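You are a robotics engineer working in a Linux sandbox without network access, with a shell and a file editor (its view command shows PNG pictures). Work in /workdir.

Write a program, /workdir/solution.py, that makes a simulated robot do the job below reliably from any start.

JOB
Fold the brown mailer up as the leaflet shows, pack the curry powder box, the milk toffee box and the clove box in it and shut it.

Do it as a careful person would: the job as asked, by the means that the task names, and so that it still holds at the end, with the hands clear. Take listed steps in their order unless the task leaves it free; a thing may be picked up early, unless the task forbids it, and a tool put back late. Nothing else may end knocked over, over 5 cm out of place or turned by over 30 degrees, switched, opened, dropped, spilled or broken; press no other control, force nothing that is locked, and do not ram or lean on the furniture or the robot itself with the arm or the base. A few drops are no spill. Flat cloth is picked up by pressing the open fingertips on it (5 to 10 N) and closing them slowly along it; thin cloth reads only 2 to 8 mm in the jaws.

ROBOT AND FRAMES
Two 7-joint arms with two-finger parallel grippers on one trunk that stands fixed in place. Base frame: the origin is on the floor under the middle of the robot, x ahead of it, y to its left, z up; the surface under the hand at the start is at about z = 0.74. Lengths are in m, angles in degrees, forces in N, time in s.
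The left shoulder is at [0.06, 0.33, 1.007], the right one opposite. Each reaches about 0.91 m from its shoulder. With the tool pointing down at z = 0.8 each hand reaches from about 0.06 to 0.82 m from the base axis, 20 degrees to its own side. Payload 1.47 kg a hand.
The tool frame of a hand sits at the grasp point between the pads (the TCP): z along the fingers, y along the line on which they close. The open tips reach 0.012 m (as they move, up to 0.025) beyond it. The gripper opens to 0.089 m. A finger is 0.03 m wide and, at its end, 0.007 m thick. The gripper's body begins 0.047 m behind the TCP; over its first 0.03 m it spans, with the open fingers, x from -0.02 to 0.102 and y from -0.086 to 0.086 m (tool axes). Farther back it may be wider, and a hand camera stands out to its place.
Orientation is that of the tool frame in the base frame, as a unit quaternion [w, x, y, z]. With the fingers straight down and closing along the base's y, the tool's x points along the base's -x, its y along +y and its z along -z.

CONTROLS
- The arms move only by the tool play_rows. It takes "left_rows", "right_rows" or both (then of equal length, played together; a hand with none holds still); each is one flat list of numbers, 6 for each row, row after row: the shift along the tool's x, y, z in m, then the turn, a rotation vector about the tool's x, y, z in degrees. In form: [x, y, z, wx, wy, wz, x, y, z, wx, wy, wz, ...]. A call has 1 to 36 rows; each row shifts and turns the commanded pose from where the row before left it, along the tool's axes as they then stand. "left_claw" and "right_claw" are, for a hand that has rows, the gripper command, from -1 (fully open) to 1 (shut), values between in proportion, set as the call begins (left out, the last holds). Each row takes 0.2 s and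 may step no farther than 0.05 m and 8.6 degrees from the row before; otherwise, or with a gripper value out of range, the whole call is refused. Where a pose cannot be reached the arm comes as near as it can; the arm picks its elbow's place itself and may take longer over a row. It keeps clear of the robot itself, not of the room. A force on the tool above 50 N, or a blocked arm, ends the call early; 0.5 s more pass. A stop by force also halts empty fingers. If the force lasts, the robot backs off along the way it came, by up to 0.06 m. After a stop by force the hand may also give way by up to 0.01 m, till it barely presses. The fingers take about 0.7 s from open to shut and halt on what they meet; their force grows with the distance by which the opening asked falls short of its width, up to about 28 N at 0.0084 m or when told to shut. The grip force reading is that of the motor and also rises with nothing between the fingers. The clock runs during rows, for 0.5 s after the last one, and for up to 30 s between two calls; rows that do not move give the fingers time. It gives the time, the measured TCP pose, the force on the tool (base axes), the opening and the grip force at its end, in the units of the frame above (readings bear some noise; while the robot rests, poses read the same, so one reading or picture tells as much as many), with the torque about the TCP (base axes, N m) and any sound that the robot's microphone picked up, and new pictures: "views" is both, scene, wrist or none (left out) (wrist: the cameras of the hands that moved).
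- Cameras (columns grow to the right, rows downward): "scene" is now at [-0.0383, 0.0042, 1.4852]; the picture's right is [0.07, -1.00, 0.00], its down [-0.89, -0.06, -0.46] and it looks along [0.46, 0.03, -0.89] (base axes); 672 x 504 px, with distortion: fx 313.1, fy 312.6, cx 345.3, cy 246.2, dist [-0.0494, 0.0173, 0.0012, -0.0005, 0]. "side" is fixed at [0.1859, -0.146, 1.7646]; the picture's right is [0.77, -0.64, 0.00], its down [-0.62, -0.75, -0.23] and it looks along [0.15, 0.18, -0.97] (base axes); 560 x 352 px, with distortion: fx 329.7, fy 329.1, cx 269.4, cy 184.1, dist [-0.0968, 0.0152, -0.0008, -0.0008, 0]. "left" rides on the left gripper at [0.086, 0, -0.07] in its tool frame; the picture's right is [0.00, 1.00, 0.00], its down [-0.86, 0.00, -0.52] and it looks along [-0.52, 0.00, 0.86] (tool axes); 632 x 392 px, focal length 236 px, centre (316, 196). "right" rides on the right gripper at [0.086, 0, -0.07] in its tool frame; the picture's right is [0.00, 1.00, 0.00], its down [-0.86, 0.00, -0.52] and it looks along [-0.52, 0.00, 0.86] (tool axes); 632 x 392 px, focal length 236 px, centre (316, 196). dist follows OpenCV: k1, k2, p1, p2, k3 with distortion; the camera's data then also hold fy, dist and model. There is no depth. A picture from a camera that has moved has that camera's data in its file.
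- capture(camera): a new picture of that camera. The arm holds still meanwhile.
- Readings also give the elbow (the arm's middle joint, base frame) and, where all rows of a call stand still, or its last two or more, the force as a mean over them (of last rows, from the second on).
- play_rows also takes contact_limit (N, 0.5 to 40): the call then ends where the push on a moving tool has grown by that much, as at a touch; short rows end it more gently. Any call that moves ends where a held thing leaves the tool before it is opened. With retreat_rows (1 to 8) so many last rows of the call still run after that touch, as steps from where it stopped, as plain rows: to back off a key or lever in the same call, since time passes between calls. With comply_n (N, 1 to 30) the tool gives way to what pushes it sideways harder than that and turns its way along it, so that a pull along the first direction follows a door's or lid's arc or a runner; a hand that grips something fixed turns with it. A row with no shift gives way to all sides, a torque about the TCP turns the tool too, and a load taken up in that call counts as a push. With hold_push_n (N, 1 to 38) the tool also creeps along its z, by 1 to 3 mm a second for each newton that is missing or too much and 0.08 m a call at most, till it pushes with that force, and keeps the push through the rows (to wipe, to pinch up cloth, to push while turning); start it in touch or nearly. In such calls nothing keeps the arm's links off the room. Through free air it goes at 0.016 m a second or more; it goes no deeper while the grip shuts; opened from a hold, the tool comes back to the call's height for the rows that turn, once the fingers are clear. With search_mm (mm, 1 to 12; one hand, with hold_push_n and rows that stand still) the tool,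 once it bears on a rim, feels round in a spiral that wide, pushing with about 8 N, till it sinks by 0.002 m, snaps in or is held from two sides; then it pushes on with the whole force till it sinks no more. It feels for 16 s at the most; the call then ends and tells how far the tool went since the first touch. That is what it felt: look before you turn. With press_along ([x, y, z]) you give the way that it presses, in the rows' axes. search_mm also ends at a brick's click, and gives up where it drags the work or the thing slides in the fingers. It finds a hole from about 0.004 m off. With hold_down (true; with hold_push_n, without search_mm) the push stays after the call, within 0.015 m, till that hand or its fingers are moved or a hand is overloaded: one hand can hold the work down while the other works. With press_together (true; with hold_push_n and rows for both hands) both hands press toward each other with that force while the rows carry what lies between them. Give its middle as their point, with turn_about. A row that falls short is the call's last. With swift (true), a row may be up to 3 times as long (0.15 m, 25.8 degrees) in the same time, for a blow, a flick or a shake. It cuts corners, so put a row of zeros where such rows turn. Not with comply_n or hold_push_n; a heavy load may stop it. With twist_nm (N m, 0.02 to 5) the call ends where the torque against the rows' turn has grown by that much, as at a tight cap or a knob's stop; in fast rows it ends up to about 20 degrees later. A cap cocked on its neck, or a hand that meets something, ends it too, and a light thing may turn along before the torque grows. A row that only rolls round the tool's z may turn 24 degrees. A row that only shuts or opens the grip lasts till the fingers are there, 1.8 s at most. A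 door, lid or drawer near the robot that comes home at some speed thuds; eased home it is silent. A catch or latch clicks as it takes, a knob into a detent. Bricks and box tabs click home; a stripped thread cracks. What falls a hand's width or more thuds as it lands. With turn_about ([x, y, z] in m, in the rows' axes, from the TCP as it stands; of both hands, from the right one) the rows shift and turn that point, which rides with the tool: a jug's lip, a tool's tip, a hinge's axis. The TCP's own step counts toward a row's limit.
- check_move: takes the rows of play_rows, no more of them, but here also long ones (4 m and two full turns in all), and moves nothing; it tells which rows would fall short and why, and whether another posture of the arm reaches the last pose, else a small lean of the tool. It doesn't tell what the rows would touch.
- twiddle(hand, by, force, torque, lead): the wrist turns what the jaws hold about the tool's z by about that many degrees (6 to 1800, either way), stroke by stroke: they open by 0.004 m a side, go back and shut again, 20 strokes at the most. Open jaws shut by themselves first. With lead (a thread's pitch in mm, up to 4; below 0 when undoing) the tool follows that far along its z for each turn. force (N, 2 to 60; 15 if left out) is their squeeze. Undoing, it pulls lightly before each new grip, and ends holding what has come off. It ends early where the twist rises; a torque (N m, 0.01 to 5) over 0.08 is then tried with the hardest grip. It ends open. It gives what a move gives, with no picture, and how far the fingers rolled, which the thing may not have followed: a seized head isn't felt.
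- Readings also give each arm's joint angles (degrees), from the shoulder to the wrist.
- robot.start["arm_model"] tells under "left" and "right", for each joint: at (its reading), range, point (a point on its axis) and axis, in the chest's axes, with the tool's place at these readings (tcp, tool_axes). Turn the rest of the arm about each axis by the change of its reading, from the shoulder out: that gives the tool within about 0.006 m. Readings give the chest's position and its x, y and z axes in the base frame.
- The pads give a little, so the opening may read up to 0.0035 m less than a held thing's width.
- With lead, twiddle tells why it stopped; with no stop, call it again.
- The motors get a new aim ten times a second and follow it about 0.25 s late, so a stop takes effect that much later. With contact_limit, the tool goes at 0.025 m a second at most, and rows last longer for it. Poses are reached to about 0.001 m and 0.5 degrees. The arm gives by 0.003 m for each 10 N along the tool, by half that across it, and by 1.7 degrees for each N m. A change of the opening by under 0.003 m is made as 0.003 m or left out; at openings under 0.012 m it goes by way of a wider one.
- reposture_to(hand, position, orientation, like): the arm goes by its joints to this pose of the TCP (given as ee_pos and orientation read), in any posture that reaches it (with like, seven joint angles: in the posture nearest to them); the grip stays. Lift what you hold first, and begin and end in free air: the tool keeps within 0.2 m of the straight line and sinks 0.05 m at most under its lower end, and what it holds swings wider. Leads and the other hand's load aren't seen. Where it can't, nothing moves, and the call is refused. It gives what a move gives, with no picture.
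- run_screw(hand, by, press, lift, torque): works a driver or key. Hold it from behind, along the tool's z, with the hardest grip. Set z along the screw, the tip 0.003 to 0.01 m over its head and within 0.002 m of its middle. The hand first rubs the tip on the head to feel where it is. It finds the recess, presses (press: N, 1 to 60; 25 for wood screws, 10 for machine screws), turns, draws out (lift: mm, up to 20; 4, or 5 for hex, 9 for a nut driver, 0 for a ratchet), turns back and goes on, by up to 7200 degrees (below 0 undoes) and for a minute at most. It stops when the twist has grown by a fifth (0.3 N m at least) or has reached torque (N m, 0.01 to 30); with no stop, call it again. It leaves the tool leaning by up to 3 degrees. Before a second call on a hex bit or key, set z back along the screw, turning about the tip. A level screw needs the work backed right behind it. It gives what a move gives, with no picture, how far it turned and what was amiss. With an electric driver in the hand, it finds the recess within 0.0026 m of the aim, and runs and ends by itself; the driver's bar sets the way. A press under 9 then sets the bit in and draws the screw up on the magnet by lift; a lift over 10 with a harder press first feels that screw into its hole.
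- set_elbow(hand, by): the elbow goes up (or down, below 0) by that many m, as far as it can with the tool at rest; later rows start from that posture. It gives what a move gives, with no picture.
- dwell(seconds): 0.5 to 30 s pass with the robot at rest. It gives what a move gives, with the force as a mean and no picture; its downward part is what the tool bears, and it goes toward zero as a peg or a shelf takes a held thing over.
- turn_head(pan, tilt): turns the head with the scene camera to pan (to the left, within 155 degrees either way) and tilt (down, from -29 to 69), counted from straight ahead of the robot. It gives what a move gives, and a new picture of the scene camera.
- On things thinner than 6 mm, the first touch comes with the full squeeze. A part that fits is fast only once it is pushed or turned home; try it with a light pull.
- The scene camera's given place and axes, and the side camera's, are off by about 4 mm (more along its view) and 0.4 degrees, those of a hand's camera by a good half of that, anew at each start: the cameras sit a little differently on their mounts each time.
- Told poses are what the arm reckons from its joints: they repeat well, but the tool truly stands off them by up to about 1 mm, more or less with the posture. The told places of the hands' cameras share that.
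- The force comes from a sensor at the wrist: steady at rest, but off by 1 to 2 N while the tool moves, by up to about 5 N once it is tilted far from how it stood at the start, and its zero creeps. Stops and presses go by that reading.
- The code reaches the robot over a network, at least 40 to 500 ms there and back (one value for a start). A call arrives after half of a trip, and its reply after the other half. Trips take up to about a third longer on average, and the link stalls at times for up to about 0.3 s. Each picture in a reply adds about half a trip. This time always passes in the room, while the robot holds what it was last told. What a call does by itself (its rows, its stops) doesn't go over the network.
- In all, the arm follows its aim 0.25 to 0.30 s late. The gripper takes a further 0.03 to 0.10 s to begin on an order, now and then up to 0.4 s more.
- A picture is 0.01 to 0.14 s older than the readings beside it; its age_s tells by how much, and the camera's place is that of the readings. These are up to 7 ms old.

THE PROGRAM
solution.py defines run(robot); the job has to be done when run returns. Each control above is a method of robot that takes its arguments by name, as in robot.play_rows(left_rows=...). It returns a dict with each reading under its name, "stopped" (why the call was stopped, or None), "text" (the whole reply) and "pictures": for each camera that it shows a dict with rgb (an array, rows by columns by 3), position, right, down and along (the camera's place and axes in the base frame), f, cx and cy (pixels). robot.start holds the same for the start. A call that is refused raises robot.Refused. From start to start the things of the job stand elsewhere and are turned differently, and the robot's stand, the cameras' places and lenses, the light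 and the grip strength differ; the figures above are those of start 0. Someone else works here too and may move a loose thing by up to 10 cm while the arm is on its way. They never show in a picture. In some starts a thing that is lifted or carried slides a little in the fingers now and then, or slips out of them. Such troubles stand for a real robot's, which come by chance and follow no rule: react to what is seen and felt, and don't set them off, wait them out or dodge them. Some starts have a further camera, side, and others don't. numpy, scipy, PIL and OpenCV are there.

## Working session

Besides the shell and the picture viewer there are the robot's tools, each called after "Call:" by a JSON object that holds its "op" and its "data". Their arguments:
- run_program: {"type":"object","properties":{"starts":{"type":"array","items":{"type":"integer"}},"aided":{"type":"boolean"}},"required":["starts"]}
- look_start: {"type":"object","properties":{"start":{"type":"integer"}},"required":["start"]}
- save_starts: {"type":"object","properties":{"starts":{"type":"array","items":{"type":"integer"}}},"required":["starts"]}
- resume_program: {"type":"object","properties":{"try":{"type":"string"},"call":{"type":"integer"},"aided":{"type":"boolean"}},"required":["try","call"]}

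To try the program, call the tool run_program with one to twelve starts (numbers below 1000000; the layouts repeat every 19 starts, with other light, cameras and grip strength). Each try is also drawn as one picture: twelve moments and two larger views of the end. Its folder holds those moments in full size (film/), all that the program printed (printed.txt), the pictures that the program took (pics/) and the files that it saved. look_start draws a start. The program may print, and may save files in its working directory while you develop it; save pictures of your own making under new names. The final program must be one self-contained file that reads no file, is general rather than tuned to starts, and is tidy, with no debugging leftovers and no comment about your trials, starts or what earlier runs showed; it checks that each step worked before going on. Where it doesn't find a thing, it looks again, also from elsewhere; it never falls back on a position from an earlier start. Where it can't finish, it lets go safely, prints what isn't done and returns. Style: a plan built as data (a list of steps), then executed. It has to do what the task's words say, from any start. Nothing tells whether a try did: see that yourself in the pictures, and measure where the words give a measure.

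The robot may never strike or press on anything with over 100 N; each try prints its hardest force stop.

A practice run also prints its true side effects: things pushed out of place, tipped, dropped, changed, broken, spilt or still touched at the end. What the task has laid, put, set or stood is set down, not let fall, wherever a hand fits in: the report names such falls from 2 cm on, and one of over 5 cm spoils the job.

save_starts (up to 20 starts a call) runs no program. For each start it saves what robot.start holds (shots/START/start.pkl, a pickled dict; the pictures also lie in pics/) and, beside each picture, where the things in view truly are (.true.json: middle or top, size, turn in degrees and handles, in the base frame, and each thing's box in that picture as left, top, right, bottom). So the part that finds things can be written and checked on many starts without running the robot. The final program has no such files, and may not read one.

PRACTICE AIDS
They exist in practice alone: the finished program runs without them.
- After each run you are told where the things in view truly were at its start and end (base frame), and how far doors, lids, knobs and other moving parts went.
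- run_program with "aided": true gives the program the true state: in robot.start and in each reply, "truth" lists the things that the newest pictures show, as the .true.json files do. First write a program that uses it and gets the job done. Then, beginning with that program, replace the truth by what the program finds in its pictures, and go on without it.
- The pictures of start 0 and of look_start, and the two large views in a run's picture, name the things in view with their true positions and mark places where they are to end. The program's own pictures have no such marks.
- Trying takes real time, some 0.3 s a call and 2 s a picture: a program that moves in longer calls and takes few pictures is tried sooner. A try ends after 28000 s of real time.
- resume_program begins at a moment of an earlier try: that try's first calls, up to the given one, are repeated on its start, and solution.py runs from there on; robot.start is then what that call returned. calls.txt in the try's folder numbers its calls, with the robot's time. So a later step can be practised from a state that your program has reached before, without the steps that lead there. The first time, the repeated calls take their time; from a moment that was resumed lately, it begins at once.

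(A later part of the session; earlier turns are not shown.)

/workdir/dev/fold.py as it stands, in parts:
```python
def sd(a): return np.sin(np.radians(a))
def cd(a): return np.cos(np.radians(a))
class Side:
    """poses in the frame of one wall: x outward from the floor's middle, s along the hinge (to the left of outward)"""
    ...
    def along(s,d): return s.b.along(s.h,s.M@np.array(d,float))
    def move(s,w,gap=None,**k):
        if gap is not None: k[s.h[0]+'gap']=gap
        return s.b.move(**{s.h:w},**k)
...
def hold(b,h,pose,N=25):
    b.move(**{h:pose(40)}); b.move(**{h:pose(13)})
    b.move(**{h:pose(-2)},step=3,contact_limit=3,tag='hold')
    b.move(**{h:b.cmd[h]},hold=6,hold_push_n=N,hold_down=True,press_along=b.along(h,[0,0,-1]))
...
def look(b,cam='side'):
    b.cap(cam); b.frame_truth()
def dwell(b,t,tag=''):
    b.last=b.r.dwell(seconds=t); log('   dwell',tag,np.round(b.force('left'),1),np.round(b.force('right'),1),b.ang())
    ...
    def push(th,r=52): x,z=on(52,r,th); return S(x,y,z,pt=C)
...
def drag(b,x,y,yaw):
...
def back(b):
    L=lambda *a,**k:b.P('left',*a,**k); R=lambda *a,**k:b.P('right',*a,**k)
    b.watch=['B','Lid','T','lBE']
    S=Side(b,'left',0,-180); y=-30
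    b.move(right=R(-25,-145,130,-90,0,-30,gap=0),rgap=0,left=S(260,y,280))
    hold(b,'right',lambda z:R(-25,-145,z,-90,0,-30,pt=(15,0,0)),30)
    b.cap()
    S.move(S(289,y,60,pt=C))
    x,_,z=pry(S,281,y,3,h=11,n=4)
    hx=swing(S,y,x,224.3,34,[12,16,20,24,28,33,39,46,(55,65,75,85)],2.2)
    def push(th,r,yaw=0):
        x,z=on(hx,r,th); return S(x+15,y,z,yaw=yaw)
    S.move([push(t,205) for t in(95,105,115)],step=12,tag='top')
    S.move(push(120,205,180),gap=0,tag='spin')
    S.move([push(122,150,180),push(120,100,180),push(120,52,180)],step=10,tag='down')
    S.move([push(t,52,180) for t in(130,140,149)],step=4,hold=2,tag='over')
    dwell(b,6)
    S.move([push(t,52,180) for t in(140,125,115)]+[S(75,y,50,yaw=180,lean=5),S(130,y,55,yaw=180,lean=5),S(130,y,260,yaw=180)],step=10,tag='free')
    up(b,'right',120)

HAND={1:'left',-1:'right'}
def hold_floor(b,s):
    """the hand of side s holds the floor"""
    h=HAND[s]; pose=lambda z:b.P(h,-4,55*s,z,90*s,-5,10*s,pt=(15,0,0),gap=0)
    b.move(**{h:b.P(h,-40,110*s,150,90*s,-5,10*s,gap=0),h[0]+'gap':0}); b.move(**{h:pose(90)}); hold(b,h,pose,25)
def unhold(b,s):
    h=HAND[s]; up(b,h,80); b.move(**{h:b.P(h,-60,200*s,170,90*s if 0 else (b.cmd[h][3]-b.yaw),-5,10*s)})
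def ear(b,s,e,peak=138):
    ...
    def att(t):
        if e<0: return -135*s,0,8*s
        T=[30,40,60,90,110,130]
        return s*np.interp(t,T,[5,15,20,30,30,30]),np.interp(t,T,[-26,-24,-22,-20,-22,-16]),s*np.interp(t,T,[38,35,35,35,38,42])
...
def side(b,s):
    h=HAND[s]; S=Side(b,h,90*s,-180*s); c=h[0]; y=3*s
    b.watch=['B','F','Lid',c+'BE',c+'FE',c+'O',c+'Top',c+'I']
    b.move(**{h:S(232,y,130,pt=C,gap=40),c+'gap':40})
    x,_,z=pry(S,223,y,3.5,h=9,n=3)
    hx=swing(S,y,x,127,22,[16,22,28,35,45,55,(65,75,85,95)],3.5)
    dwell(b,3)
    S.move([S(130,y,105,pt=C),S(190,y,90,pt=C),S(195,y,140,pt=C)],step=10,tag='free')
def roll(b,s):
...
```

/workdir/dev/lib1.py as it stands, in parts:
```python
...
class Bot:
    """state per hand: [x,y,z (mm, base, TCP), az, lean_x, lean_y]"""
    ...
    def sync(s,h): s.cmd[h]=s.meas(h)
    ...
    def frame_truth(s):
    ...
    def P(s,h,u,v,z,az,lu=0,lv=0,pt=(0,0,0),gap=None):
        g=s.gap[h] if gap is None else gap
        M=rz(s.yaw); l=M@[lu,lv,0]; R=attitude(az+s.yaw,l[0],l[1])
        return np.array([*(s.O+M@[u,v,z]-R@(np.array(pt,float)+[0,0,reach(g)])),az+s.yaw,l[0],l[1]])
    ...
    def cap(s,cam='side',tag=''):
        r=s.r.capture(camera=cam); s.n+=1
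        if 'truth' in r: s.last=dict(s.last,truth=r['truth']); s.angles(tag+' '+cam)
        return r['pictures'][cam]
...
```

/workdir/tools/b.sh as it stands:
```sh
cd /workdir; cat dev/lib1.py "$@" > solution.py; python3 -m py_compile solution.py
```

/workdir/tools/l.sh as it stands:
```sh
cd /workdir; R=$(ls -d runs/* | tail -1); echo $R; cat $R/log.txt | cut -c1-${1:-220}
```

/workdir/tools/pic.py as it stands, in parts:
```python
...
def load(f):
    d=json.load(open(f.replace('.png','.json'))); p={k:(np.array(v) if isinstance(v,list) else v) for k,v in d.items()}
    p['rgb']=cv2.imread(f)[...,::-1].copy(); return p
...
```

```bash
cd /workdir; sh tools/l.sh 200 | sed 's/([lr] [^)]*)//'
```

```text
runs/022_start9
{'left': array([327.3       , 395.1       , 934.3       ,  89.91855612,  -5.02664561,   9.90857147]), 'right': array([384.5       , 146.        , 769.2       , -90.        ,  -5.03054131,  -9.73653157
1   l tip[ 40.1 215.4 149.8] F[1.5 0.7 1.6]   B=66 lW=0 Lid=1 | [0 0 1] 0 0
     [-0.1 -1.1  0.7] [ -3.7 -40.4   4.8] [ 76.  33. -21. 113.  27.  27. 126.] [-69. -12.  30. 146.  59.  67. -71.] [0.0781, 0.3042, 1.303]
2   l tip[ 70.9 204.8 129.5] F[1.8 0.1 1.1]   B=66 lW=0 Lid=1 | [0 0 1] 0 0
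     [-0.4 -0.8  0.7] [ -3.8 -40.4   4.8] [ 76.  33. -21. 113.  27.  27. 126.] [-66.  -5.  33. 144.  61.  60. -70.] [0.0931, 0.3339, 1.303]
3   l tip[ 94.1 195.5 116.1] F[1.7 0.7 1.9]   B=66 lBE=-1 lW=0 Lid=1 | [0 0 1] 0 0
     [-0.5 -0.8  0.6] [ -3.8 -40.5   4.8] [ 76.  33. -21. 113.  27.  27. 126.] [-64.   0.  35. 141.  62.  54. -70.] [0.1059, 0.3559, 1.2998]
4   l tip[ 94.3 179.9  84.9] F[1.7 0.9 1.5]   B=66 lBE=-1 lW=0 Lid=1 | [0 0 1] 0 0
     [-0.2 -1.1  0.7] [ -3.8 -40.4   4.9] [ 76.  33. -21. 113.  27.  27. 126.] [-62.   5.  36. 143.  66.  48. -74.] [0.1189, 0.373, 1.296]
5   l tip[ 93.9 164.8  59.5] F[1.7 0.6 1.7]   B=66 lBE=-1 lW=0 | [0 0 1] 0 0
     [-0.3 -0.7  0.6] [ -3.8 -40.4   4.9] [ 76.  33. -21. 113.  27.  27. 126.] [-60.   9.  37. 144.  70.  43. -78.] [0.131, 0.388, 1.2899]
6   l tip[ 93.6 155.5  42. ] F[2.5 0.5 1.4]   B=66 lBE=-1 lW=0 Lid=1 | [0 1 1] 0 0
     [-0.3 -0.9  0.7] [ -3.8 -40.4   4.9] [ 76.  33. -21. 113.  27.  27. 126.] [-61.  13.  40. 144.  71.  39. -80.] [0.1399, 0.4031, 1.2841]
7   l tip[ 93.5 145.   29.8] F[1.7 0.7 1.4]    B=66 lBE=-1 lW=0 Lid=1 | [0 1 1] 0 0
     [-0.9 -1.1  1.3] [ -3.8 -40.4   4.8] [ 76.  33. -21. 113.  27.  27. 126.] [-60.  15.  41. 145.  74.  36. -82.] [0.1469, 0.4111, 1.2799]
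8   l tip[ 93.7 134.9  21.7] F[2.1 1.3 1.6]   B=66 lBE=2 lW=0 Lid=1 | [-1 -3  1] 0 0
     [ 0.1 -0.9  0.2] [ -3.6 -40.4   4.8] [ 76.  33. -21. 113.  27.  27. 126.] [-58.  17.  42. 145.  76.  34. -84.] [0.1531, 0.4152, 1.2759]
9   l tip[ 93.5 125.6  14.9] F[1.7 1.1 1.1]   B=66 lBE=3 lW=0 Lid=0 | [-3 -7  2] 1 0
     [-0.5 -1.5  0.7] [ -3.8 -40.5   4.8] [ 76.  33. -21. 113.  27.  27. 126.] [-58.  18.  42. 145.  79.  32. -86.] [0.1591, 0.4188, 1.2732]
   >> 10  side B=67 F=82 lBE=3 rBE=76 rFE=80 rTop=1 | [-3 -8  1] 1 0
```

```bash
cd /workdir; python3 - <<'E'
import pickle,numpy as np
d=pickle.load(open('shots/9/start.pkl','rb'))
print([k for k in d])
m=d['arm_model']
for h in m:
    print(h, m[h].keys() if isinstance(m[h],dict) else m[h])
    if isinstance(m[h],dict):
        for k,v in m[h].items():
            if k=='joints':
                for j in v: print('  ',j)
            else: print('  ',k,v)
for s in range(19):
    d=pickle.load(open(f'shots/{s}/start.pkl','rb')); print(s,d['left_ee_pos'],d['right_ee_pos'],d['chest position'],d['head pan, tilt'],list(d['pictures']),np.round(d['left_joint angles']))
E
grep -h "J\[" runs/0*/log.txt | cut -c1-200 | tail -5; cat runs/019_start14/log.txt | grep '^  ' | cut -c1-170
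```

```text
['stopped', 'text', 't', 'left_ee_pos', 'left_orientation', 'left_contact_force', 'left_moment', 'left_finger_gap', 'left_finger_force', 'left_joint angles', 'left_elbow', 'right_ee_pos', 'right_orientation', 'right_contact_force', 'right_moment', 'right_finger_gap', 'right_finger_force', 'right_joint angles', 'right_elbow', 'chest position', 'chest axes', 'head pan, tilt', 'pictures', 'arm_model']
left dict_keys(['at', 'range', 'point', 'axis', 'slides', 'tcp', 'tool_axes'])
   at [38.47, -18.85, -14.71, 119.25, -4.83, 79.12, -154.67]
   range [[-175.0, 175.0], [-116.0, 118.0], [-175.0, 175.0], [-3.0, 181.0], [-175.0, 175.0], [-95.0, 178.0], [-175.0, 175.0]]
   point [[0.06, 0.33, 0.0], [0.06, 0.33, 0.0], [-0.0141, 0.3889, 0.2773], [0.0318, 0.3694, 0.2937], [0.3515, 0.2246, 0.3045], [0.3515, 0.2246, 0.3045], [0.4201, 0.1921, 0.2074]]
   axis [[0.0, 0.0, -1.0], [0.6221, 0.783, 0.0], [0.253, -0.201, -0.9464], [0.4135, 0.9068, -0.0821], [-0.8868, 0.4215, 0.1898], [0.4294, 0.9031, 0.0006], [0.0007, -0.001, 1.0]]
   slides [False, False, False, False, False, False, False]
   tcp [0.42, 0.1923, 0.0576]
   tool_axes [[-1.0, 0.0017, 0.0007], [0.0017, 1.0, 0.001], [-0.0007, 0.001, -1.0]]
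right dict_keys(['at', 'range', 'point', 'axis', 'slides', 'tcp', 'tool_axes'])
   at [55.19, -10.45, -25.56, 114.83, -4.85, 74.81, -148.83]
   range [[-175.0, 175.0], [-116.0, 118.0], [-175.0, 175.0], [-3.0, 181.0], [-175.0, 175.0], [-95.0, 178.0], [-175.0, 175.0]]
   point [[0.06, -0.33, 0.0], [0.06, -0.33, 0.0], [0.0297, -0.3736, 0.2881], [0.0749, -0.3483, 0.2967], [0.378, -0.1718, 0.2806], [0.378, -0.1718, 0.2806], [0.4429, -0.1328, 0.1834]]
   axis [[0.0, 0.0, 1.0], [-0.821, 0.5709, 0.0], [-0.1035, -0.1489, 0.9834], [-0.4984, 0.8634, 0.0783], [0.8246, 0.5, -0.2645], [-0.5193, 0.8546, -0.0033], [-0.0004, -0.0042, -1.0]]
   slides [False, False, False, False, False, False, False]
   tcp [0.4429, -0.1334, 0.0336]
   tool_axes [[-1.0, -0.002, 0.0004], [-0.002, 1.0, -0.0042], [-0.0004, -0.0042, -1.0]]
0 [0.4252, 0.185, 1.0815] [0.5502, -0.3297, 0.9666] [0.0, 0.0001, 1.007] [3.7, 62.9] ['scene', 'right', 'left', 'side'] [  69.  -22.  -38.  115.  -14.   83. -145.]
1 [0.4303, 0.1701, 1.0732] [0.5229, -0.2293, 0.9947] [-0.0001, 0.0001, 1.007] [10.4, 59.9] ['scene', 'right', 'left', 'side'] [  39.  -15.  -14.  115.   -4.   80. -153.]
2 [0.526, 0.2763, 0.9882] [0.5492, -0.3302, 0.9875] [-0.0002, -0.0002, 1.0072] [17.7, 65.3] ['scene', 'right', 'left', 'side'] [ 102.  -30.  -82.  113.  -31.   74. -150.]
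3 [0.411, 0.2127, 1.0538] [0.4463, -0.1214, 1.0035] [-0.0001, -0.0, 1.007] [0.3, 61.6] ['scene', 'right', 'left', 'side'] [  38.  -22.  -16.  124.   -6.   78. -156.]
4 [0.4049, 0.2242, 1.0367] [0.4335, -0.1622, 1.0655] [0.0, 0.0, 1.007] [13.3, 58.9] ['scene', 'right', 'left', 'side'] [  37.  -24.  -17.  128.   -7.   75. -156.]
5 [0.407, 0.2199, 1.0816] [0.4258, -0.1807, 1.0188] [-0.0, -0.0001, 1.007] [9.6, 59.3] ['scene', 'right', 'left', 'side'] [  53.  -26.  -27.  120.  -12.   84. -151.]
6 [0.4568, 0.2796, 1.0013] [0.4445, -0.1294, 1.0554] [-0.0, -0.0, 1.0069] [18.0, 59.5] ['scene', 'right', 'left', 'side'] [  76.  -31.  -58.  125.  -27.   74. -149.]
7 [0.4497, 0.1095, 0.9822] [0.3859, -0.2561, 1.0642] [0.0, 0.0002, 1.0071] [-5.1, 58.0] ['scene', 'right', 'left', 'side'] [  27.   -5.    2.  120.    0.   65. -150.]
8 [0.4344, 0.2383, 1.0063] [0.4407, -0.1403, 1.0549] [-0.0001, 0.0003, 1.0069] [3.7, 58.5] ['scene', 'right', 'left', 'side'] [  76.  -31.  -52.  127.  -25.   75. -144.]
9 [0.42, 0.1922, 1.0647] [0.443, -0.1336, 1.0406] [-0.0, 0.0, 1.0069] [-1.7, 59.8] ['scene', 'right', 'left', 'side'] [  38.  -19.  -15.  119.   -5.   79. -155.]
10 [0.4286, 0.1734, 1.0337] [0.5829, -0.276, 0.9783] [-0.0, 0.0001, 1.0071] [4.4, 58.6] ['scene', 'right', 'left', 'side'] [  39.  -16.  -14.  122.   -4.   74. -153.]
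11 [0.4007, 0.2312, 1.0626] [0.4353, -0.157, 1.0017] [0.0001, 0.0, 1.0071] [-1.1, 57.3] ['scene', 'right', 'left', 'side'] [  36.  -25.  -16.  124.   -7.   80. -157.]
12 [0.4446, 0.1279, 1.0313] [0.4339, -0.2559, 1.0464] [0.0001, 0.0001, 1.007] [-9.0, 59.1] ['scene', 'right', 'left', 'side'] [  55.  -10.  -25.  116.   -4.   73. -149.]
13 [0.4071, 0.2208, 1.0268] [0.4389, -0.1472, 1.0347] [-0.0001, -0.0001, 1.0069] [14.5, 57.9] ['scene', 'right', 'left', 'side'] [  37.  -24.  -17.  129.   -7.   74. -156.]
14 [0.4266, 0.3207, 1.0576] [0.4626, -0.0264, 1.0787] [0.0002, -0.0001, 1.007] [19.4, 60.4] ['scene', 'right', 'left', 'side'] [  78.  -47.  -52.  121.  -36.   92. -144.]
15 [0.3761, 0.1082, 1.0756] [0.4057, -0.2228, 1.054] [-0.0001, 0.0001, 1.0071] [2.0, 62.3] ['scene', 'right', 'left', 'side'] [  54.  -19.  -16.  117.   -5.   81. -140.]
16 [0.4213, 0.1913, 1.0551] [0.4397, -0.1447, 1.0498] [-0.0002, -0.0001, 1.007] [12.7, 60.5] ['scene', 'right', 'left', 'side'] [  39.  -19.  -15.  120.   -5.   78. -154.]
17 [0.412, 0.2115, 1.0818] [0.6048, -0.2049, 0.9752] [-0.0001, 0.0001, 1.0069] [2.3, 54.4] ['scene', 'right', 'left', 'side'] [  53.  -24.  -27.  118.  -11.   83. -151.]
18 [0.3894, 0.2494, 1.0738] [0.4447, -0.1299, 0.9913] [-0.0001, -0.0, 1.007] [9.6, 59.2] ['scene', 'right', 'left', 'side'] [  64.  -36.  -36.  124.  -20.   87. -145.]
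63 ear  r tip[  22.6 -107.    14.8] F[-0.1 -1.5  0.2] ERR[  2 -44  -1   0   0   0] J[ 107   41  -61  131  114   42 -174] (l [-3.4 40.3  3.7] F[-5.2 -0.6 24.4])  {'right hand out of reach, approached a
64 back  r tip[  22.7 -107.1   14.8] F[ 0.1 -1.4  0.3] ERR[-8 18 -1  0  0  0] J[ 107   41  -61  131  114   41 -174] (l [-3.3 40.2  3.7] F[-3.5  0.8 23.5])  {'right hand out of reach, approached as far
66   l tip[-4.7 40.1 74.6] F[0.7 0.6 0.8] ERR[-1  0 -9  0  0  0] J[-63 -60  73 154  73  72  50]   B=77 F=81 Lid=1 rBE=50 rW=2 | [1 0 1] 0 0
17   l tip[-4.3 40.6 74.8] F[0.8 0.4 0.4] ERR[-1  1 -9  0  0  0] J[-63 -59  73 154  73  72  50]   B=66 F=82 Lid=1 rFE=80 | [2 0 1] 0 0
60 arc(65, 75, 85, 95)  l tip[ -3.5 136.7 103. ] F[0.4 0.4 0. ] ERR[-15  58 -12   0   0   0] J[-21 -36  37 161  26  52 -82]  {'left hand out of reach, approached as far as the arm can': 'row 6 (row 6:
    (390, 280, 150, -120, -10, 0) [-1  0 -1  0  0  0] [ 58 -43 -48 156 -43  53 -78] [0.   0.5  1.25]
    (390, 280, 250, -150, -10, 0) [ 0  0 -1  0  0  0] [  64  -52  -41  144  -38   74 -107] [0.   0.53 1.22]
    (390, 280, 250, -170, -10, 0) [1 0 0 0 0 0] [  69  -55  -43  143  -42   78 -124] [0.02 0.55 1.2 ]
    (390, 280, 250, -185, -10, 0) [ 1 -1  0  0  0  0] [  72  -58  -45  143  -44   79 -137] [0.03 0.56 1.19]
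    (390, 280, 250, -200, -10, 0) [ 0  0 -1  0  0  0] [  75  -60  -46  142  -46   82 -151] [0.04 0.57 1.19]
    (390, 280, 250, -215, -10, 0) [0 0 0 0 0 0] [  78  -62  -47  142  -48   84 -163] [0.05 0.58 1.17]
    (390, 370, 150, -120, -10, 0) [ 0  0 -1  0  0  0] [ 51 -53 -57 155 -51  60 -88] [-0.04  0.53  1.21]
    (390, 370, 250, -150, -10, 0) [ 0  0 -1  0  0  0] [  58  -61  -46  143  -44   80 -118] [-0.04  0.55  1.18]
    (390, 370, 250, -170, -10, 0) [ 0  0 -1  0  0  0] [  61  -64  -47  143  -47   83 -135] [-0.03  0.57  1.17]
    (390, 370, 250, -185, -10, 0) [ 0  0 -1  0  0  0] [  64  -67  -48  142  -49   86 -148] [-0.02  0.58  1.15]
    (390, 370, 250, -200, -10, 0) [ 0  0 -1  0  0  0] [  66  -69  -48  142  -51   88 -161] [-0.01  0.59  1.14]
    (390, 370, 250, -215, -10, 0) [0 0 0 0 0 0] [  69  -72  -49  141  -53   91 -175] [0.   0.59 1.13]
    (390, 370, 250, -90, 0, 0) [-1  0  0  0  0  0] [ 49 -42 -44 136 -28  79 -70] [-0.02  0.48  1.25]
    (330, 330, 150, -90, 0, 0) [-1  0 -1  0  0  0] [ 45 -49 -42 158 -34  66 -61] [-0.06  0.49  1.23]
    (330, 400, 150, -90, 0, 0) [ 0  1 -1  0  0  0] [ 38 -52 -49 156 -39  69 -71] [-0.08  0.49  1.22]
    (290, 330, 150, -90, 0, 0) [ 0  0 -1  0  0  0] [ 38 -59 -36 165 -32  72 -61] [-0.1  0.5  1.2]
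    (290, 400, 150, -90, 0, 0) [-1  0  0  0  0  0] [ 31 -62 -45 162 -40  76 -72] [-0.13  0.49  1.18]
    (260, 330, 150, -90, 0, 0) [-1  0 -1  0  0  0] [ 34 -68 -32 169 -31  77 -62] [-0.13  0.5   1.16]
    (260, 400, 150, -90, 0, 0) [0 0 0 0 0 0] [ 26 -70 -42 166 -39  81 -73] [-0.16  0.48  1.14]
    (230, 330, 150, -90, 0, 0) [-1  0 -1  0  0  0] [ 31 -77 -28 173 -28  84 -62] [-0.16  0.49  1.12]
    (230, 400, 150, -90, 0, 0) [-1  1 -1  0  0  0] [ 22 -80 -39 169 -38  88 -75] [-0.19  0.46  1.1 ]
    (400, 400, 150, -135, -12, 35) [0 0 0 0 0 0] [  54  -83  -79  144  -47   70 -122] [-0.07  0.59  1.05]
    (400, 400, 150, -155, -12, 35) [0 0 0 0 0 0] [  55  -89  -79  144  -50   73 -139] [-0.07  0.6   1.02]
    (320, 400, 150, -135, -12, 35) [-1  0  0  0  0  0] [  34  -89  -75  155  -44   77 -127] [-0.15  0.54  1.02]
```

```bash
cd /workdir; python3 - <<'E'
s=open('dev/fold.py').read()
s=s.replace('''    S.move([push(t,52,180) for t in(130,140,149)],step=4,hold=2,tag='over')
    dwell(b,6)
    S.move([push(t,52,180) for t in(140,125,115)]+''','''    S.move([push(t,52,180) for t in(130,138)],step=4,hold=2,tag='over')
    S.move(b.cmd['left'],hold=36,hold_push_n=11,press_along=S.along([-sd(140),0,cd(140)]),tag='crease')
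    b.cap()
    S.move([push(t,52,180) for t in(140,125,115)]+''')
s=s.replace("S=Side(b,'left',0,-180); y=-30","S=Side(b,'left',0,-180); y=-35")
s=s.replace('''    h=HAND[s]; pose=lambda z:b.P(h,-4,55*s,z,90*s,-5,10*s,pt=(15,0,0),gap=0)
    b.move(**{h:b.P(h,-40,110*s,150,90*s,-5,10*s,gap=0),h[0]+'gap':0}); b.move(**{h:pose(90)}); hold(b,h,pose,25)''','''    h=HAND[s]
    if s<0: A=(-90,-5,-12); pose=lambda z:b.P(h,-4,-55,z,*A,pt=(15,0,0),gap=0)
    else: A=(-180,-5,4); pose=lambda z:b.P(h,-30,40,z,*A,pt=(15,0,0),gap=0)
    b.move(**{h:b.P(h,-40,110*s,170,*A,gap=0),h[0]+'gap':0}); b.move(**{h:pose(90)}); hold(b,h,pose,25)''')
s=s.replace("if e<0: return -135*s,0,8*s","if e<0: return (-135,0,8) if s>0 else (-45,-10,-10)")
s=s.replace("[16,22,28,35,45,55,(65,75,85,95)]","[16,22,28,35,45,55,(65,75,85)]")
open('dev/fold.py','w').write(s)
E
cat > dev/e12.py <<'E'
def run(robot):
    b=Bot(robot); b.frame_truth(); back(b)
    b.move(left=b.P('left',0,250,260,-120)); look(b)
    b.move(right=b.P('right',-60,-100,200,90)); drag(b,390,190,0); look(b)
    b.move(right=b.P('right',-60,-230,170,0))
    hold_floor(b,1); b.cap(); ear(b,-1,1); ear(b,-1,-1); unhold(b,1); look(b)
    hold_floor(b,-1); b.cap(); ear(b,1,1); ear(b,1,-1); look(b)
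E
sh tools/b.sh dev/fold.py dev/e12.py
```

```text
(no output)
```

Call:
{"op": "resume_program", "data": {"try": "017_start9", "call": 32, "aided": true}}

```text
start 9: the program ran to its end; ended at 348 s after 97 calls; force stops 0; side effects: mailer is still touched; picture: runs/023_start9/film.png
truly, at the start (base frame, m): brown mailer middle [0.337, 0.163, 0.741], turned -98.0 degrees; curry powder box middle [0.524, -0.062, 0.75], turned 18.0 degrees; brown mailer inside top [0.341, 0.162, 0.743], turned -98.0 degrees; milk toffee box middle [0.406, -0.136, 0.749], turned 9.0 degrees; clove box middle [0.547, -0.166, 0.749], turned -154.0 degrees; brown mailer back wall middle [0.423, 0.151, 0.741], turned to -0.0 degrees (shut 90.0, open 0.0); brown mailer left back ear middle [0.438, 0.267, 0.741], turned to 0.0 degrees (shut 90.0, open 0.0); brown mailer lid middle [0.508, 0.139, 0.741], turned to -0.0 degrees (shut 90.0, open 0.0); brown mailer left lid wing middle [0.523, 0.245, 0.741], turned to 0.0 degrees (shut 90.0, open 0.0); brown mailer left outer wall middle [0.354, 0.288, 0.741], turned to -0.0 degrees (shut 90.0, open 0.0); brown mailer right inner wall middle [0.311, -0.029, 0.741], turned to 0.0 degrees (shut 90.0, open 0.0); brown mailer right back ear middle [0.406, 0.035, 0.741], turned to 0.0 degrees (shut 90.0, open 0.0); brown mailer right lid wing middle [0.494, 0.033, 0.741], turned to 0.0 degrees (shut 90.0, open 0.0); cup lid middle [0.485, -0.322, 0.746], turned 90.0 degrees; brown mailer right wall top middle [0.315, 0.004, 0.741], turned to 0.0 degrees (shut 90.0, open 0.0); brown mailer left wall top middle [0.358, 0.321, 0.741], turned to 0.0 degrees (shut 90.0, open 0.0)
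truly, at the end (base frame, m): brown mailer middle [0.395, 0.192, 0.741], turned -90.0 degrees; curry powder box middle [0.524, -0.062, 0.75], turned 18.0 degrees; brown mailer inside top [0.399, 0.192, 0.743], turned -90.0 degrees; milk toffee box middle [0.406, -0.136, 0.749], turned 9.0 degrees; clove box middle [0.547, -0.166, 0.749], turned -154.0 degrees; brown mailer right front ear middle [0.36, 0.096, 0.774], turned to 81.6 degrees (shut 90.0, open 0.0); brown mailer front wall middle [0.334, 0.192, 0.771], turned to 81.7 degrees (shut 90.0, open 0.0); brown mailer right back ear middle [0.436, 0.094, 0.776], turned to 75.9 degrees (shut 90.0, open 0.0); brown mailer back wall middle [0.459, 0.192, 0.771], turned to 76.5 degrees (shut 90.0, open 0.0); brown mailer right outer wall middle [0.396, 0.066, 0.742], turned to 0.1 degrees (shut 90.0, open 0.0); brown mailer left inner wall middle [0.394, 0.386, 0.742], turned to -0.0 degrees (shut 90.0, open 0.0); brown mailer left wall top middle [0.394, 0.352, 0.742], turned to -0.0 degrees (shut 90.0, open 0.0); brown mailer right wall top middle [0.396, 0.032, 0.742], turned to 1.0 degrees (shut 90.0, open 0.0); brown mailer left front ear middle [0.359, 0.287, 0.774], turned to 82.7 degrees (shut 90.0, open 0.0); brown mailer lid middle [0.475, 0.192, 0.855], turned to 3.9 degrees (shut 90.0, open 0.0); brown mailer left outer wall middle [0.395, 0.319, 0.742], turned to 0.1 degrees (shut 90.0, open 0.0)
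truly, parts that move: brown mailer back wall turns from 90 (shut) to 0 (open) degrees: -0 at the start, -0.1 to 143.4 on the way, 76.5 at the end; brown mailer left back ear turns from 90 (shut) to 0 (open) degrees: 0 at the start, -15.7 to 134.5 on the way, 78.5 at the end; brown mailer lid turns from 90 (shut) to 0 (open) degrees: -0 at the start, -0 to 15.1 on the way, 3.9 at the end; brown mailer left lid wing turns from 90 (shut) to 0 (open) degrees: 0 at the start, -0.7 to 0 on the way, -0.7 at the end; brown mailer left outer wall turns from 90 (shut) to 0 (open) degrees: -0 at the start, -0 to 0.1 on the way, 0.1 at the end; brown mailer right inner wall turns from 90 (shut) to 0 (open) degrees: 0 at the start, 0 to 0 on the way, -0 at the end; brown mailer right back ear turns from 90 (shut) to 0 (open) degrees: 0 at the start, -15.7 to 130.6 on the way, 75.9 at the end; brown mailer right lid wing turns from 90 (shut) to 0 (open) degrees: 0 at the start, 0 to 0 on the way, 0 at the end
```

```bash
cd /workdir; sh tools/l.sh 170 | sed 's/([lr] [^)]*)//' | tail -n +26
```

```text
23 arc28  l tip[272.6 -35.5  76.4] F[3.9 1.2 0.4]    B=12 Lid=12 T=4 | [-7  4  3] 3 1
24 arc33  l tip[263.7 -35.9  94.1] F[2.9 1.3 0.4]    B=16 Lid=14 T=5 | [-7  4  3] 3 1
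25 arc39  l tip[252.  -35.5 115.9] F[ 1.5  0.6 -0.3]    B=22 Lid=14 T=5 | [-7  4  2] 3 0
26 arc46  l tip[233.6 -35.3 139.1] F[3.5 0.3 1.2]    B=29 Lid=15 T=5 | [-7  4  2] 3 0
27 arc(55, 65, 75, 85)  l tip[ 99.2 -34.7 210.8] F[1.3 0.5 0.7]    B=70 Lid=15 T=5 | [-7  5  2] 3 0
hinge 65.07629613076354
28 top  l tip[ -5.2 -35.1 187.8] F[1.4 0.4 0.9]    B=102 Lid=13 T=3 | [-7  5  2] 3 0
29 spin  l tip[-21.9 -35.1 179.1] F[1.6 0.1 0.8] gap0.0    B=110 Lid=10 T=2 | [-7  5  2] 3 0
30 down  l tip[ 54.1 -35.3  46.4] F[1.2 0.7 1. ]    B=105 Lid=6 T=1 | [-7  5  2] 3 0
31 over  l tip[ 42.  -35.8  38.2] F[ 2.3 -0.5  3.3]    B=123 Lid=5 T=1 | [-7  5  2] 3 0
33 crease  l tip[ 32.3 -36.   26. ] F[5.7 0.2 8.9]    B=143 lBE=-16 Lid=5 T=1 | [-8  5  1] 3 0
   >> 34  side B=143 F=84 lBE=-16 Lid=5 rBE=-16 rFE=-8 rTop=2 T=1 | [-8  5  1] 3 0
35 free  l tip[128.3 -34.7 255.4] F[0.2 0.6 0.2] ERR[-1  0 -5  0  1  0] J[-52 -41  60 122  35  84  -5]    B=83 Lid=5 T=1 | [-8
36   r tip[ -25.1 -130.2  115. ] F[-0.7 -0.4 -0.6] ERR[ -1  -2 -14   0   0   1] J[ 57 -11   5 153  53  18 104]   B=83 Lid=5 T=1 | [-8  3  2] 3 0
37   l tip[  0.  250.5 259.6] F[0.5 0.3 0.3]   B=83 Lid=5 T=1 | [-8  3  2] 3 0
   >> 38  side B=83 F=84 Lid=5 rBE=-2 rFE=-8 rTop=1 T=1 | [-8  3  2] 3 0
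   frame [274.7 192.9 740. ] 3.1
39   r tip[ -59.8 -100.   200.9] F[-0.1 -0.9 -0.4]   B=83 Lid=5 T=1 | [0 0 2] 0 0
40   r tip[-58.  -30.   90.2] F[ 0.3 -0.8 -0.1] gap30.0   B=83 Lid=5 T=1 | [0 0 2] 0 0
41   r tip[-56.7 -29.6  28.8] F[-0.5 -0.6 -0.2]   B=83 Lid=5 | [0 0 2] 0 0
42 grip  r tip[-57.7 -29.6  29.1] F[-0.2 -0.5  0.3] gap2.7   B=81 Lid=5 | [-1  0  2] 0 0
43 dragged  r tip[-57.4 -30.1  28.8] F[-0.1 -0.7  0.1]   B=79 Lid=4 | [ 0 -1  2] 0 0
44   r tip[-57.3 -30.1  28.6] F[-0.3 -0.6 -0. ] gap30.0   B=79 Lid=4 | [ 0 -1  1] 0 0
45   r tip[-57.9 -30.5 118.3] F[-0.1 -0.9  0. ]   B=79 Lid=4 T=1 | [ 0 -1  1] 0 0
   >> 46  side B=79 F=84 lFE=-8 Lid=4 rBE=-2 rFE=-8 rTop=1 T=1 | [ 0 -1  1] 0 0
   frame [389.7 188.9 740. ] 0.1
47   r tip[ -60.2 -230.3  169.8] F[-0.2 -0.6  0. ]   Lid=4 T=1 | [0 0 1] 0 0
48   l tip[-39.8 110.4 169.5] F[0.5 0.3 0.5] gap0.0   lBE=-2 Lid=4 T=1 | [0 0 1] 0 0
49   l tip[-15.   40.7  91. ] F[0.5 0.3 0.5]   B=79 lBE=-2 Lid=4 T=1 | [0 0 1] 0 0
50   l tip[-15.4  41.1  41.9] F[0.6 0.4 0.9]   B=79 lBE=-2 Lid=4 T=1 | [0 0 1] 0 0
51   l tip[-15.4  41.3  14.8] F[0.8 0.5 0.6]   B=79 lBE=-2 Lid=4 | [0 0 1] 0 0
52 hold  l tip[-15.   41.1   4.1] F[0.8 0.7 1.4] TOUCH  B=79 lBE=-2 Lid=4 | [0 0 1] 0 0
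53   l tip[-15.1  41.1   3.3] F[-7.7  2.7 22.9]   B=79 lBE=-2 Lid=4 | [0 0 1] 0 0
   >> 54  side B=79 F=84 lBE=-2 lFE=-8 Lid=4 rFE=-8 | [0 0 1] 0 0
55   r tip[  -0.8 -230.2  169.8] F[ 0.3 -1.   0.2] gap0.0    B=79 F=84 Lid=4 rFE=-8 | [0 0 1] 0 0
56 by ear  r tip[  91.8 -125.8   16.2] F[ 0.6 -1.4  1. ]    B=79 F=84 rBE=4 rW=0 | [0 0 1] 0 0
57 ear  r tip[  41.1 -135.7   14.2] F[ 0.3 -1.7 -0.2]    B=81 F=84 rBE=42 rFE=-8 rW=0 | [1 0 1] 0 0
58 ear  r tip[  23.6 -106.3   11.8] F[-0.2 -1.4 -0.2]    B=79 F=84 rBE=86 rFE=-8 rW=0 | [1 0 1] 0 0
59 ear  r tip[ 15.1 -63.9  14. ] F[-0.9 -1.2 -0. ]    B=73 F=84 rBE=131 rFE=-8 rW=0 | [1 0 1] 0 0
   dwell  [-7.5  3.2 26.4] [-0.4 -1.5  0.2] B=73 F=84 lBE=-2 lFE=-8 rBE=130 rFE=-8 rTop=1 | [1 0 1] 0 0
60 back  r tip[  28.5 -126.5   13. ] F[-0.1 -0.4  0.2]    B=69 F=84 rBE=76 rFE=-8 rW=0 | [1 0 1] 0 0
61 out  r tip[   4.4 -186.3   93.1] F[ 0.1 -1.2  0. ]    B=69 F=84 rBE=76 rFE=-8 | [1 0 1] 0 0
62   r tip[  -0.2 -230.9  170.4] F[ 0.2 -0.7  0. ] gap0.0    B=69 F=84 Lid=4 rBE=76 rFE=-8 | [1 0 1] 0 0
63 by ear  r tip[ -90.5 -126.2    9.1] F[-0.1 -0.6  0.2]    B=69 F=84 rBE=76 rFE=-8 | [1 0 1] 0 0
64 ear  r tip[ -30.8 -136.4    9.2] F[-0.6 -1.2  0.1]    B=69 F=90 rBE=76 rFE=43 | [2 0 1] 0 0
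65 ear  r tip[ -16.9 -112.5    9.3] F[-0.4 -1.8  0.2]    B=69 F=88 rBE=76 rFE=84 | [2 0 1] 0 0
66 ear  r tip[-11.7 -67.4   8.7] F[ 0.3 -1.1  0.2]    B=69 F=83 rBE=76 rFE=140 | [2 0 1] 0 0
   dwell  [-4.3  2.7 24.6] [ 0.6 -0.8  0.3] B=69 F=83 lBE=-2 lFE=-8 rBE=76 rFE=140 rTop=1 | [2 0 1] 0 0
67 back  r tip[ -21.9 -128.2    8.2] F[ 0.1 -0.7  0.4]    B=69 F=82 rBE=76 rFE=82 | [2 0 1] 0 0
68 out  r tip[ -22.2 -187.4   88.1] F[-0.3 -0.9 -0.2]    B=69 F=82 rBE=76 rFE=82 | [ 2 -1  1] 0 0
69   l tip[-16.   41.2  74.6] F[0.6 0.6 0.3] ERR[-4  1 -9  0  0  0] J[  27  -19  -12  161   -3   32 -162]   B=69 F=82 Lid=4 rFE=82 | [ 2 -1  1] 0 0
70   l tip[-59.7 199.4 169. ] F[1.2 0.3 0.3]   F=82 rBE=76 rFE=82 rW=0 | [ 2 -1  1] 0 0
   >> 71  side F=82 lFE=-8 rBE=76 rFE=82 rTop=1 | [ 2 -1  1] 0 0
   frame [391.8 188.3 740. ] 0.1
72   r tip[ -40.2 -109.5  169.5] F[ 0.5 -0.5 -0.3] gap0.0   F=82 Lid=4 rBE=76 rFE=82 rW=0 | [0 0 1] 0 0
73   r tip[ -3.  -39.4  93.2] F[-0.2 -0.6  0.8]   B=69 F=82 Lid=4 rBE=76 rFE=82 rW=0 | [0 0 1] 0 0
74   r tip[ -3.2 -39.3  42.8] F[ 0.1 -0.5  0.6]   B=69 F=82 Lid=4 rBE=76 rFE=82 rW=0 | [0 0 1] 0 0
75   r tip[ -3.1 -39.5  15.7] F[-0.2 -0.5  0.2]   B=69 F=82 Lid=4 rBE=76 rFE=82 rW=0 | [0 0 1] 0 0
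76 hold  r tip[ -3.8 -38.7   5.6] F[ 0.1 -0.9  0.5] TOUCH  B=69 F=82 Lid=4 rBE=76 rFE=82 rW=0 | [0 0 1] 0 0
77   r tip[ -1.9 -36.    4.8] F[-4.  -5.4 20.1]   B=69 F=82 Lid=4 rBE=76 rFE=82 rW=0 | [2 3 1] 0 0
   >> 78  side B=69 F=82 lFE=-8 Lid=4 rBE=76 rFE=82 | [2 3 1] 0 0
79   l tip[ -0.4 229.4 169.1] F[1.3 0.6 1.3] gap0.0    B=69 F=82 lFE=-8 Lid=4 | [3 3 1] 0 0
80 by ear  l tip[ 92.6 125.3  16.2] F[2.1 2.1 1.9]    B=81 F=82 lBE=8 lW=-0 | [3 3 1] 0 0
81 ear  l tip[ 42.5 134.6  13.9] F[2.2 1.6 1.2]    B=85 F=82 lBE=46 lFE=-8 lW=-1 | [3 3 1] 0 0
82 ear  l tip[ 25.4 105.3  11.1] F[2.1 1.5 1.6]    B=82 F=82 lBE=91 lFE=-8 lW=-1 | [3 3 1] 0 0
83 ear  l tip[16.7 62.3 13.2] F[1.  1.5 1.3]    B=77 F=82 lBE=134 lFE=-8 lW=-1 | [3 3 1] 0 0
   dwell  [0.9 1.3 1.4] [-4.2 -5.7 24.9] B=77 F=82 lBE=134 lFE=-8 rBE=76 rFE=82 | [3 3 1] 0 0
84 back  l tip[ 30.2 125.4  12.6] F[1.6 0.6 1.4]    B=76 F=82 lBE=78 lFE=-8 lW=-1 | [3 4 1] 0 0
85 out  l tip[  5.1 185.7  92.5] F[1.6 0.3 1.2]    B=76 F=82 lFE=-8 lW=-1 Lid=4 | [3 4 1] 0 0
86   l tip[  0.7 230.6 169.8] F[0.8 0.3 0.5] gap0.0    B=76 F=82 lBE=78 lW=-1 Lid=4 | [3 4 1] 0 0
87 by ear  l tip[-91.5 125.7   8.4] F[0.8 0.5 0.7]    B=76 F=82 lFE=-8 Lid=4 | [3 4 1] 0 0
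88 ear  l tip[-44.9 120.9   9.1] F[-1.6  1.6  3.3]    B=76 F=85 lBE=78 lFE=65 | [3 4 1] 0 0
89 ear  l tip[-15.8 111.2   9.3] F[0.2 1.7 0.3]    B=76 F=84 lBE=78 lFE=89 | [3 4 1] 0 0
90 ear  l tip[-14.7  71.1   8.9] F[1.  1.1 0.5]    B=76 F=82 lBE=78 lFE=141 | [3 4 1] 0 0
   dwell  [1.3 0.7 0.8] [-3.2 -4.6 24.1] B=76 F=82 lBE=78 lFE=142 rBE=76 rFE=82 | [3 4 1] 0 0
91 back  l tip[-21.9 127.7   8.8] F[0.6 0.4 0.4]    B=76 F=82 lBE=78 lFE=83 | [3 4 1] 0 0
92 out  l tip[-23.6 188.9  88.4] F[0.6 0.5 0.6]    B=76 F=82 lFE=83 Lid=4 | [3 4 1] 0 0
   >> 93  side B=76 F=82 lFE=83 Lid=4 rBE=76 rFE=82 | [3 4 1] 0 0
   frame [395.4 192.  740. ] 0.1
```

```bash
cd /workdir; tail -3 runs/023_start9/calls.txt; cat > dev/e13.py <<'E'
def resume(robot,l,r):
    b=Bot(robot); b.cmd['left'][3]=l; b.cmd['right'][3]=r; b.sync('left'); b.sync('right'); look(b); return b
def run(robot):
    b=resume(robot,-135,-90)
    side(b,1); look(b); roll(b,1); look(b)
E
sh tools/b.sh dev/fold.py dev/e13.py
```

```text
127 344.7 s play_rows
128 347.4 s play_rows
129 347.7 s capture
```

Call:
{"op": "resume_program", "data": {"try": "023_start9", "call": 128, "aided": true}}

```text
start 9: the program ran to its end; ended at 436 s after 40 calls; force stops 0; side effects: none; picture: runs/024_start9/film.png
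truly, at the start (base frame, m): brown mailer middle [0.337, 0.163, 0.741], turned -98.0 degrees; curry powder box middle [0.524, -0.062, 0.75], turned 18.0 degrees; brown mailer inside top [0.341, 0.162, 0.743], turned -98.0 degrees; milk toffee box middle [0.406, -0.136, 0.749], turned 9.0 degrees; clove box middle [0.547, -0.166, 0.749], turned -154.0 degrees; brown mailer back wall middle [0.423, 0.151, 0.741], turned to -0.0 degrees (shut 90.0, open 0.0); brown mailer left back ear middle [0.438, 0.267, 0.741], turned to 0.0 degrees (shut 90.0, open 0.0); brown mailer lid middle [0.508, 0.139, 0.741], turned to -0.0 degrees (shut 90.0, open 0.0); brown mailer left lid wing middle [0.523, 0.245, 0.741], turned to 0.0 degrees (shut 90.0, open 0.0); brown mailer left outer wall middle [0.354, 0.288, 0.741], turned to -0.0 degrees (shut 90.0, open 0.0); brown mailer right inner wall middle [0.311, -0.029, 0.741], turned to 0.0 degrees (shut 90.0, open 0.0); brown mailer right back ear middle [0.406, 0.035, 0.741], turned to 0.0 degrees (shut 90.0, open 0.0); brown mailer right lid wing middle [0.494, 0.033, 0.741], turned to 0.0 degrees (shut 90.0, open 0.0); cup lid middle [0.485, -0.322, 0.746], turned 90.0 degrees; brown mailer right wall top middle [0.315, 0.004, 0.741], turned to 0.0 degrees (shut 90.0, open 0.0); brown mailer left wall top middle [0.358, 0.321, 0.741], turned to 0.0 degrees (shut 90.0, open 0.0)
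truly, at the end (base frame, m): brown mailer middle [0.393, 0.19, 0.741], turned -95.0 degrees; curry powder box middle [0.524, -0.062, 0.75], turned 18.0 degrees; brown mailer inside top [0.397, 0.19, 0.743], turned -95.0 degrees; milk toffee box middle [0.406, -0.136, 0.749], turned 9.0 degrees; clove box middle [0.547, -0.166, 0.749], turned -154.0 degrees; brown mailer left lid wing middle [0.478, 0.29, 0.856], turned to -0.7 degrees (shut 90.0, open 0.0); brown mailer left front ear middle [0.365, 0.289, 0.774], turned to 82.7 degrees (shut 90.0, open 0.0); brown mailer left inner wall middle [0.409, 0.364, 0.799], turned to 1.2 degrees (shut 90.0, open 0.0); brown mailer left wall top middle [0.407, 0.338, 0.779], turned to 1.2 degrees (shut 90.0, open 0.0); brown mailer left back ear middle [0.44, 0.283, 0.775], turned to 78.5 degrees (shut 90.0, open 0.0); brown mailer left outer wall middle [0.404, 0.31, 0.759], turned to 35.2 degrees (shut 90.0, open 0.0); brown mailer lid middle [0.468, 0.183, 0.856], turned to 3.6 degrees (shut 90.0, open 0.0); brown mailer tuck flap middle [0.478, 0.182, 0.937], turned to 1.1 degrees (shut 90.0, open 0.0); brown mailer front wall middle [0.332, 0.196, 0.771], turned to 80.6 degrees (shut 90.0, open 0.0); brown mailer back wall middle [0.455, 0.184, 0.772], turned to 79.0 degrees (shut 90.0, open 0.0); brown mailer right lid wing middle [0.458, 0.077, 0.857], turned to 0.0 degrees (shut 90.0, open 0.0)
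truly, parts that move: brown mailer back wall turns from 90 (shut) to 0 (open) degrees: -0 at the start, -0.1 to 143.4 on the way, 79 at the end; brown mailer left back ear turns from 90 (shut) to 0 (open) degrees: 0 at the start, -15.7 to 134.5 on the way, 78.5 at the end; brown mailer lid turns from 90 (shut) to 0 (open) degrees: -0 at the start, -0 to 15.1 on the way, 3.6 at the end; brown mailer left lid wing turns from 90 (shut) to 0 (open) degrees: 0 at the start, -0.7 to 0 on the way, -0.7 at the end; brown mailer left outer wall turns from 90 (shut) to 0 (open) degrees: -0 at the start, -0 to 77.9 on the way, 35.2 at the end; brown mailer right inner wall turns from 90 (shut) to 0 (open) degrees: 0 at the start, 0 to 0 on the way, -0 at the end; brown mailer right back ear turns from 90 (shut) to 0 (open) degrees: 0 at the start, -15.7 to 130.6 on the way, 75.8 at the end; brown mailer right lid wing turns from 90 (shut) to 0 (open) degrees: 0 at the start, 0 to 0 on the way, 0 at the end
```

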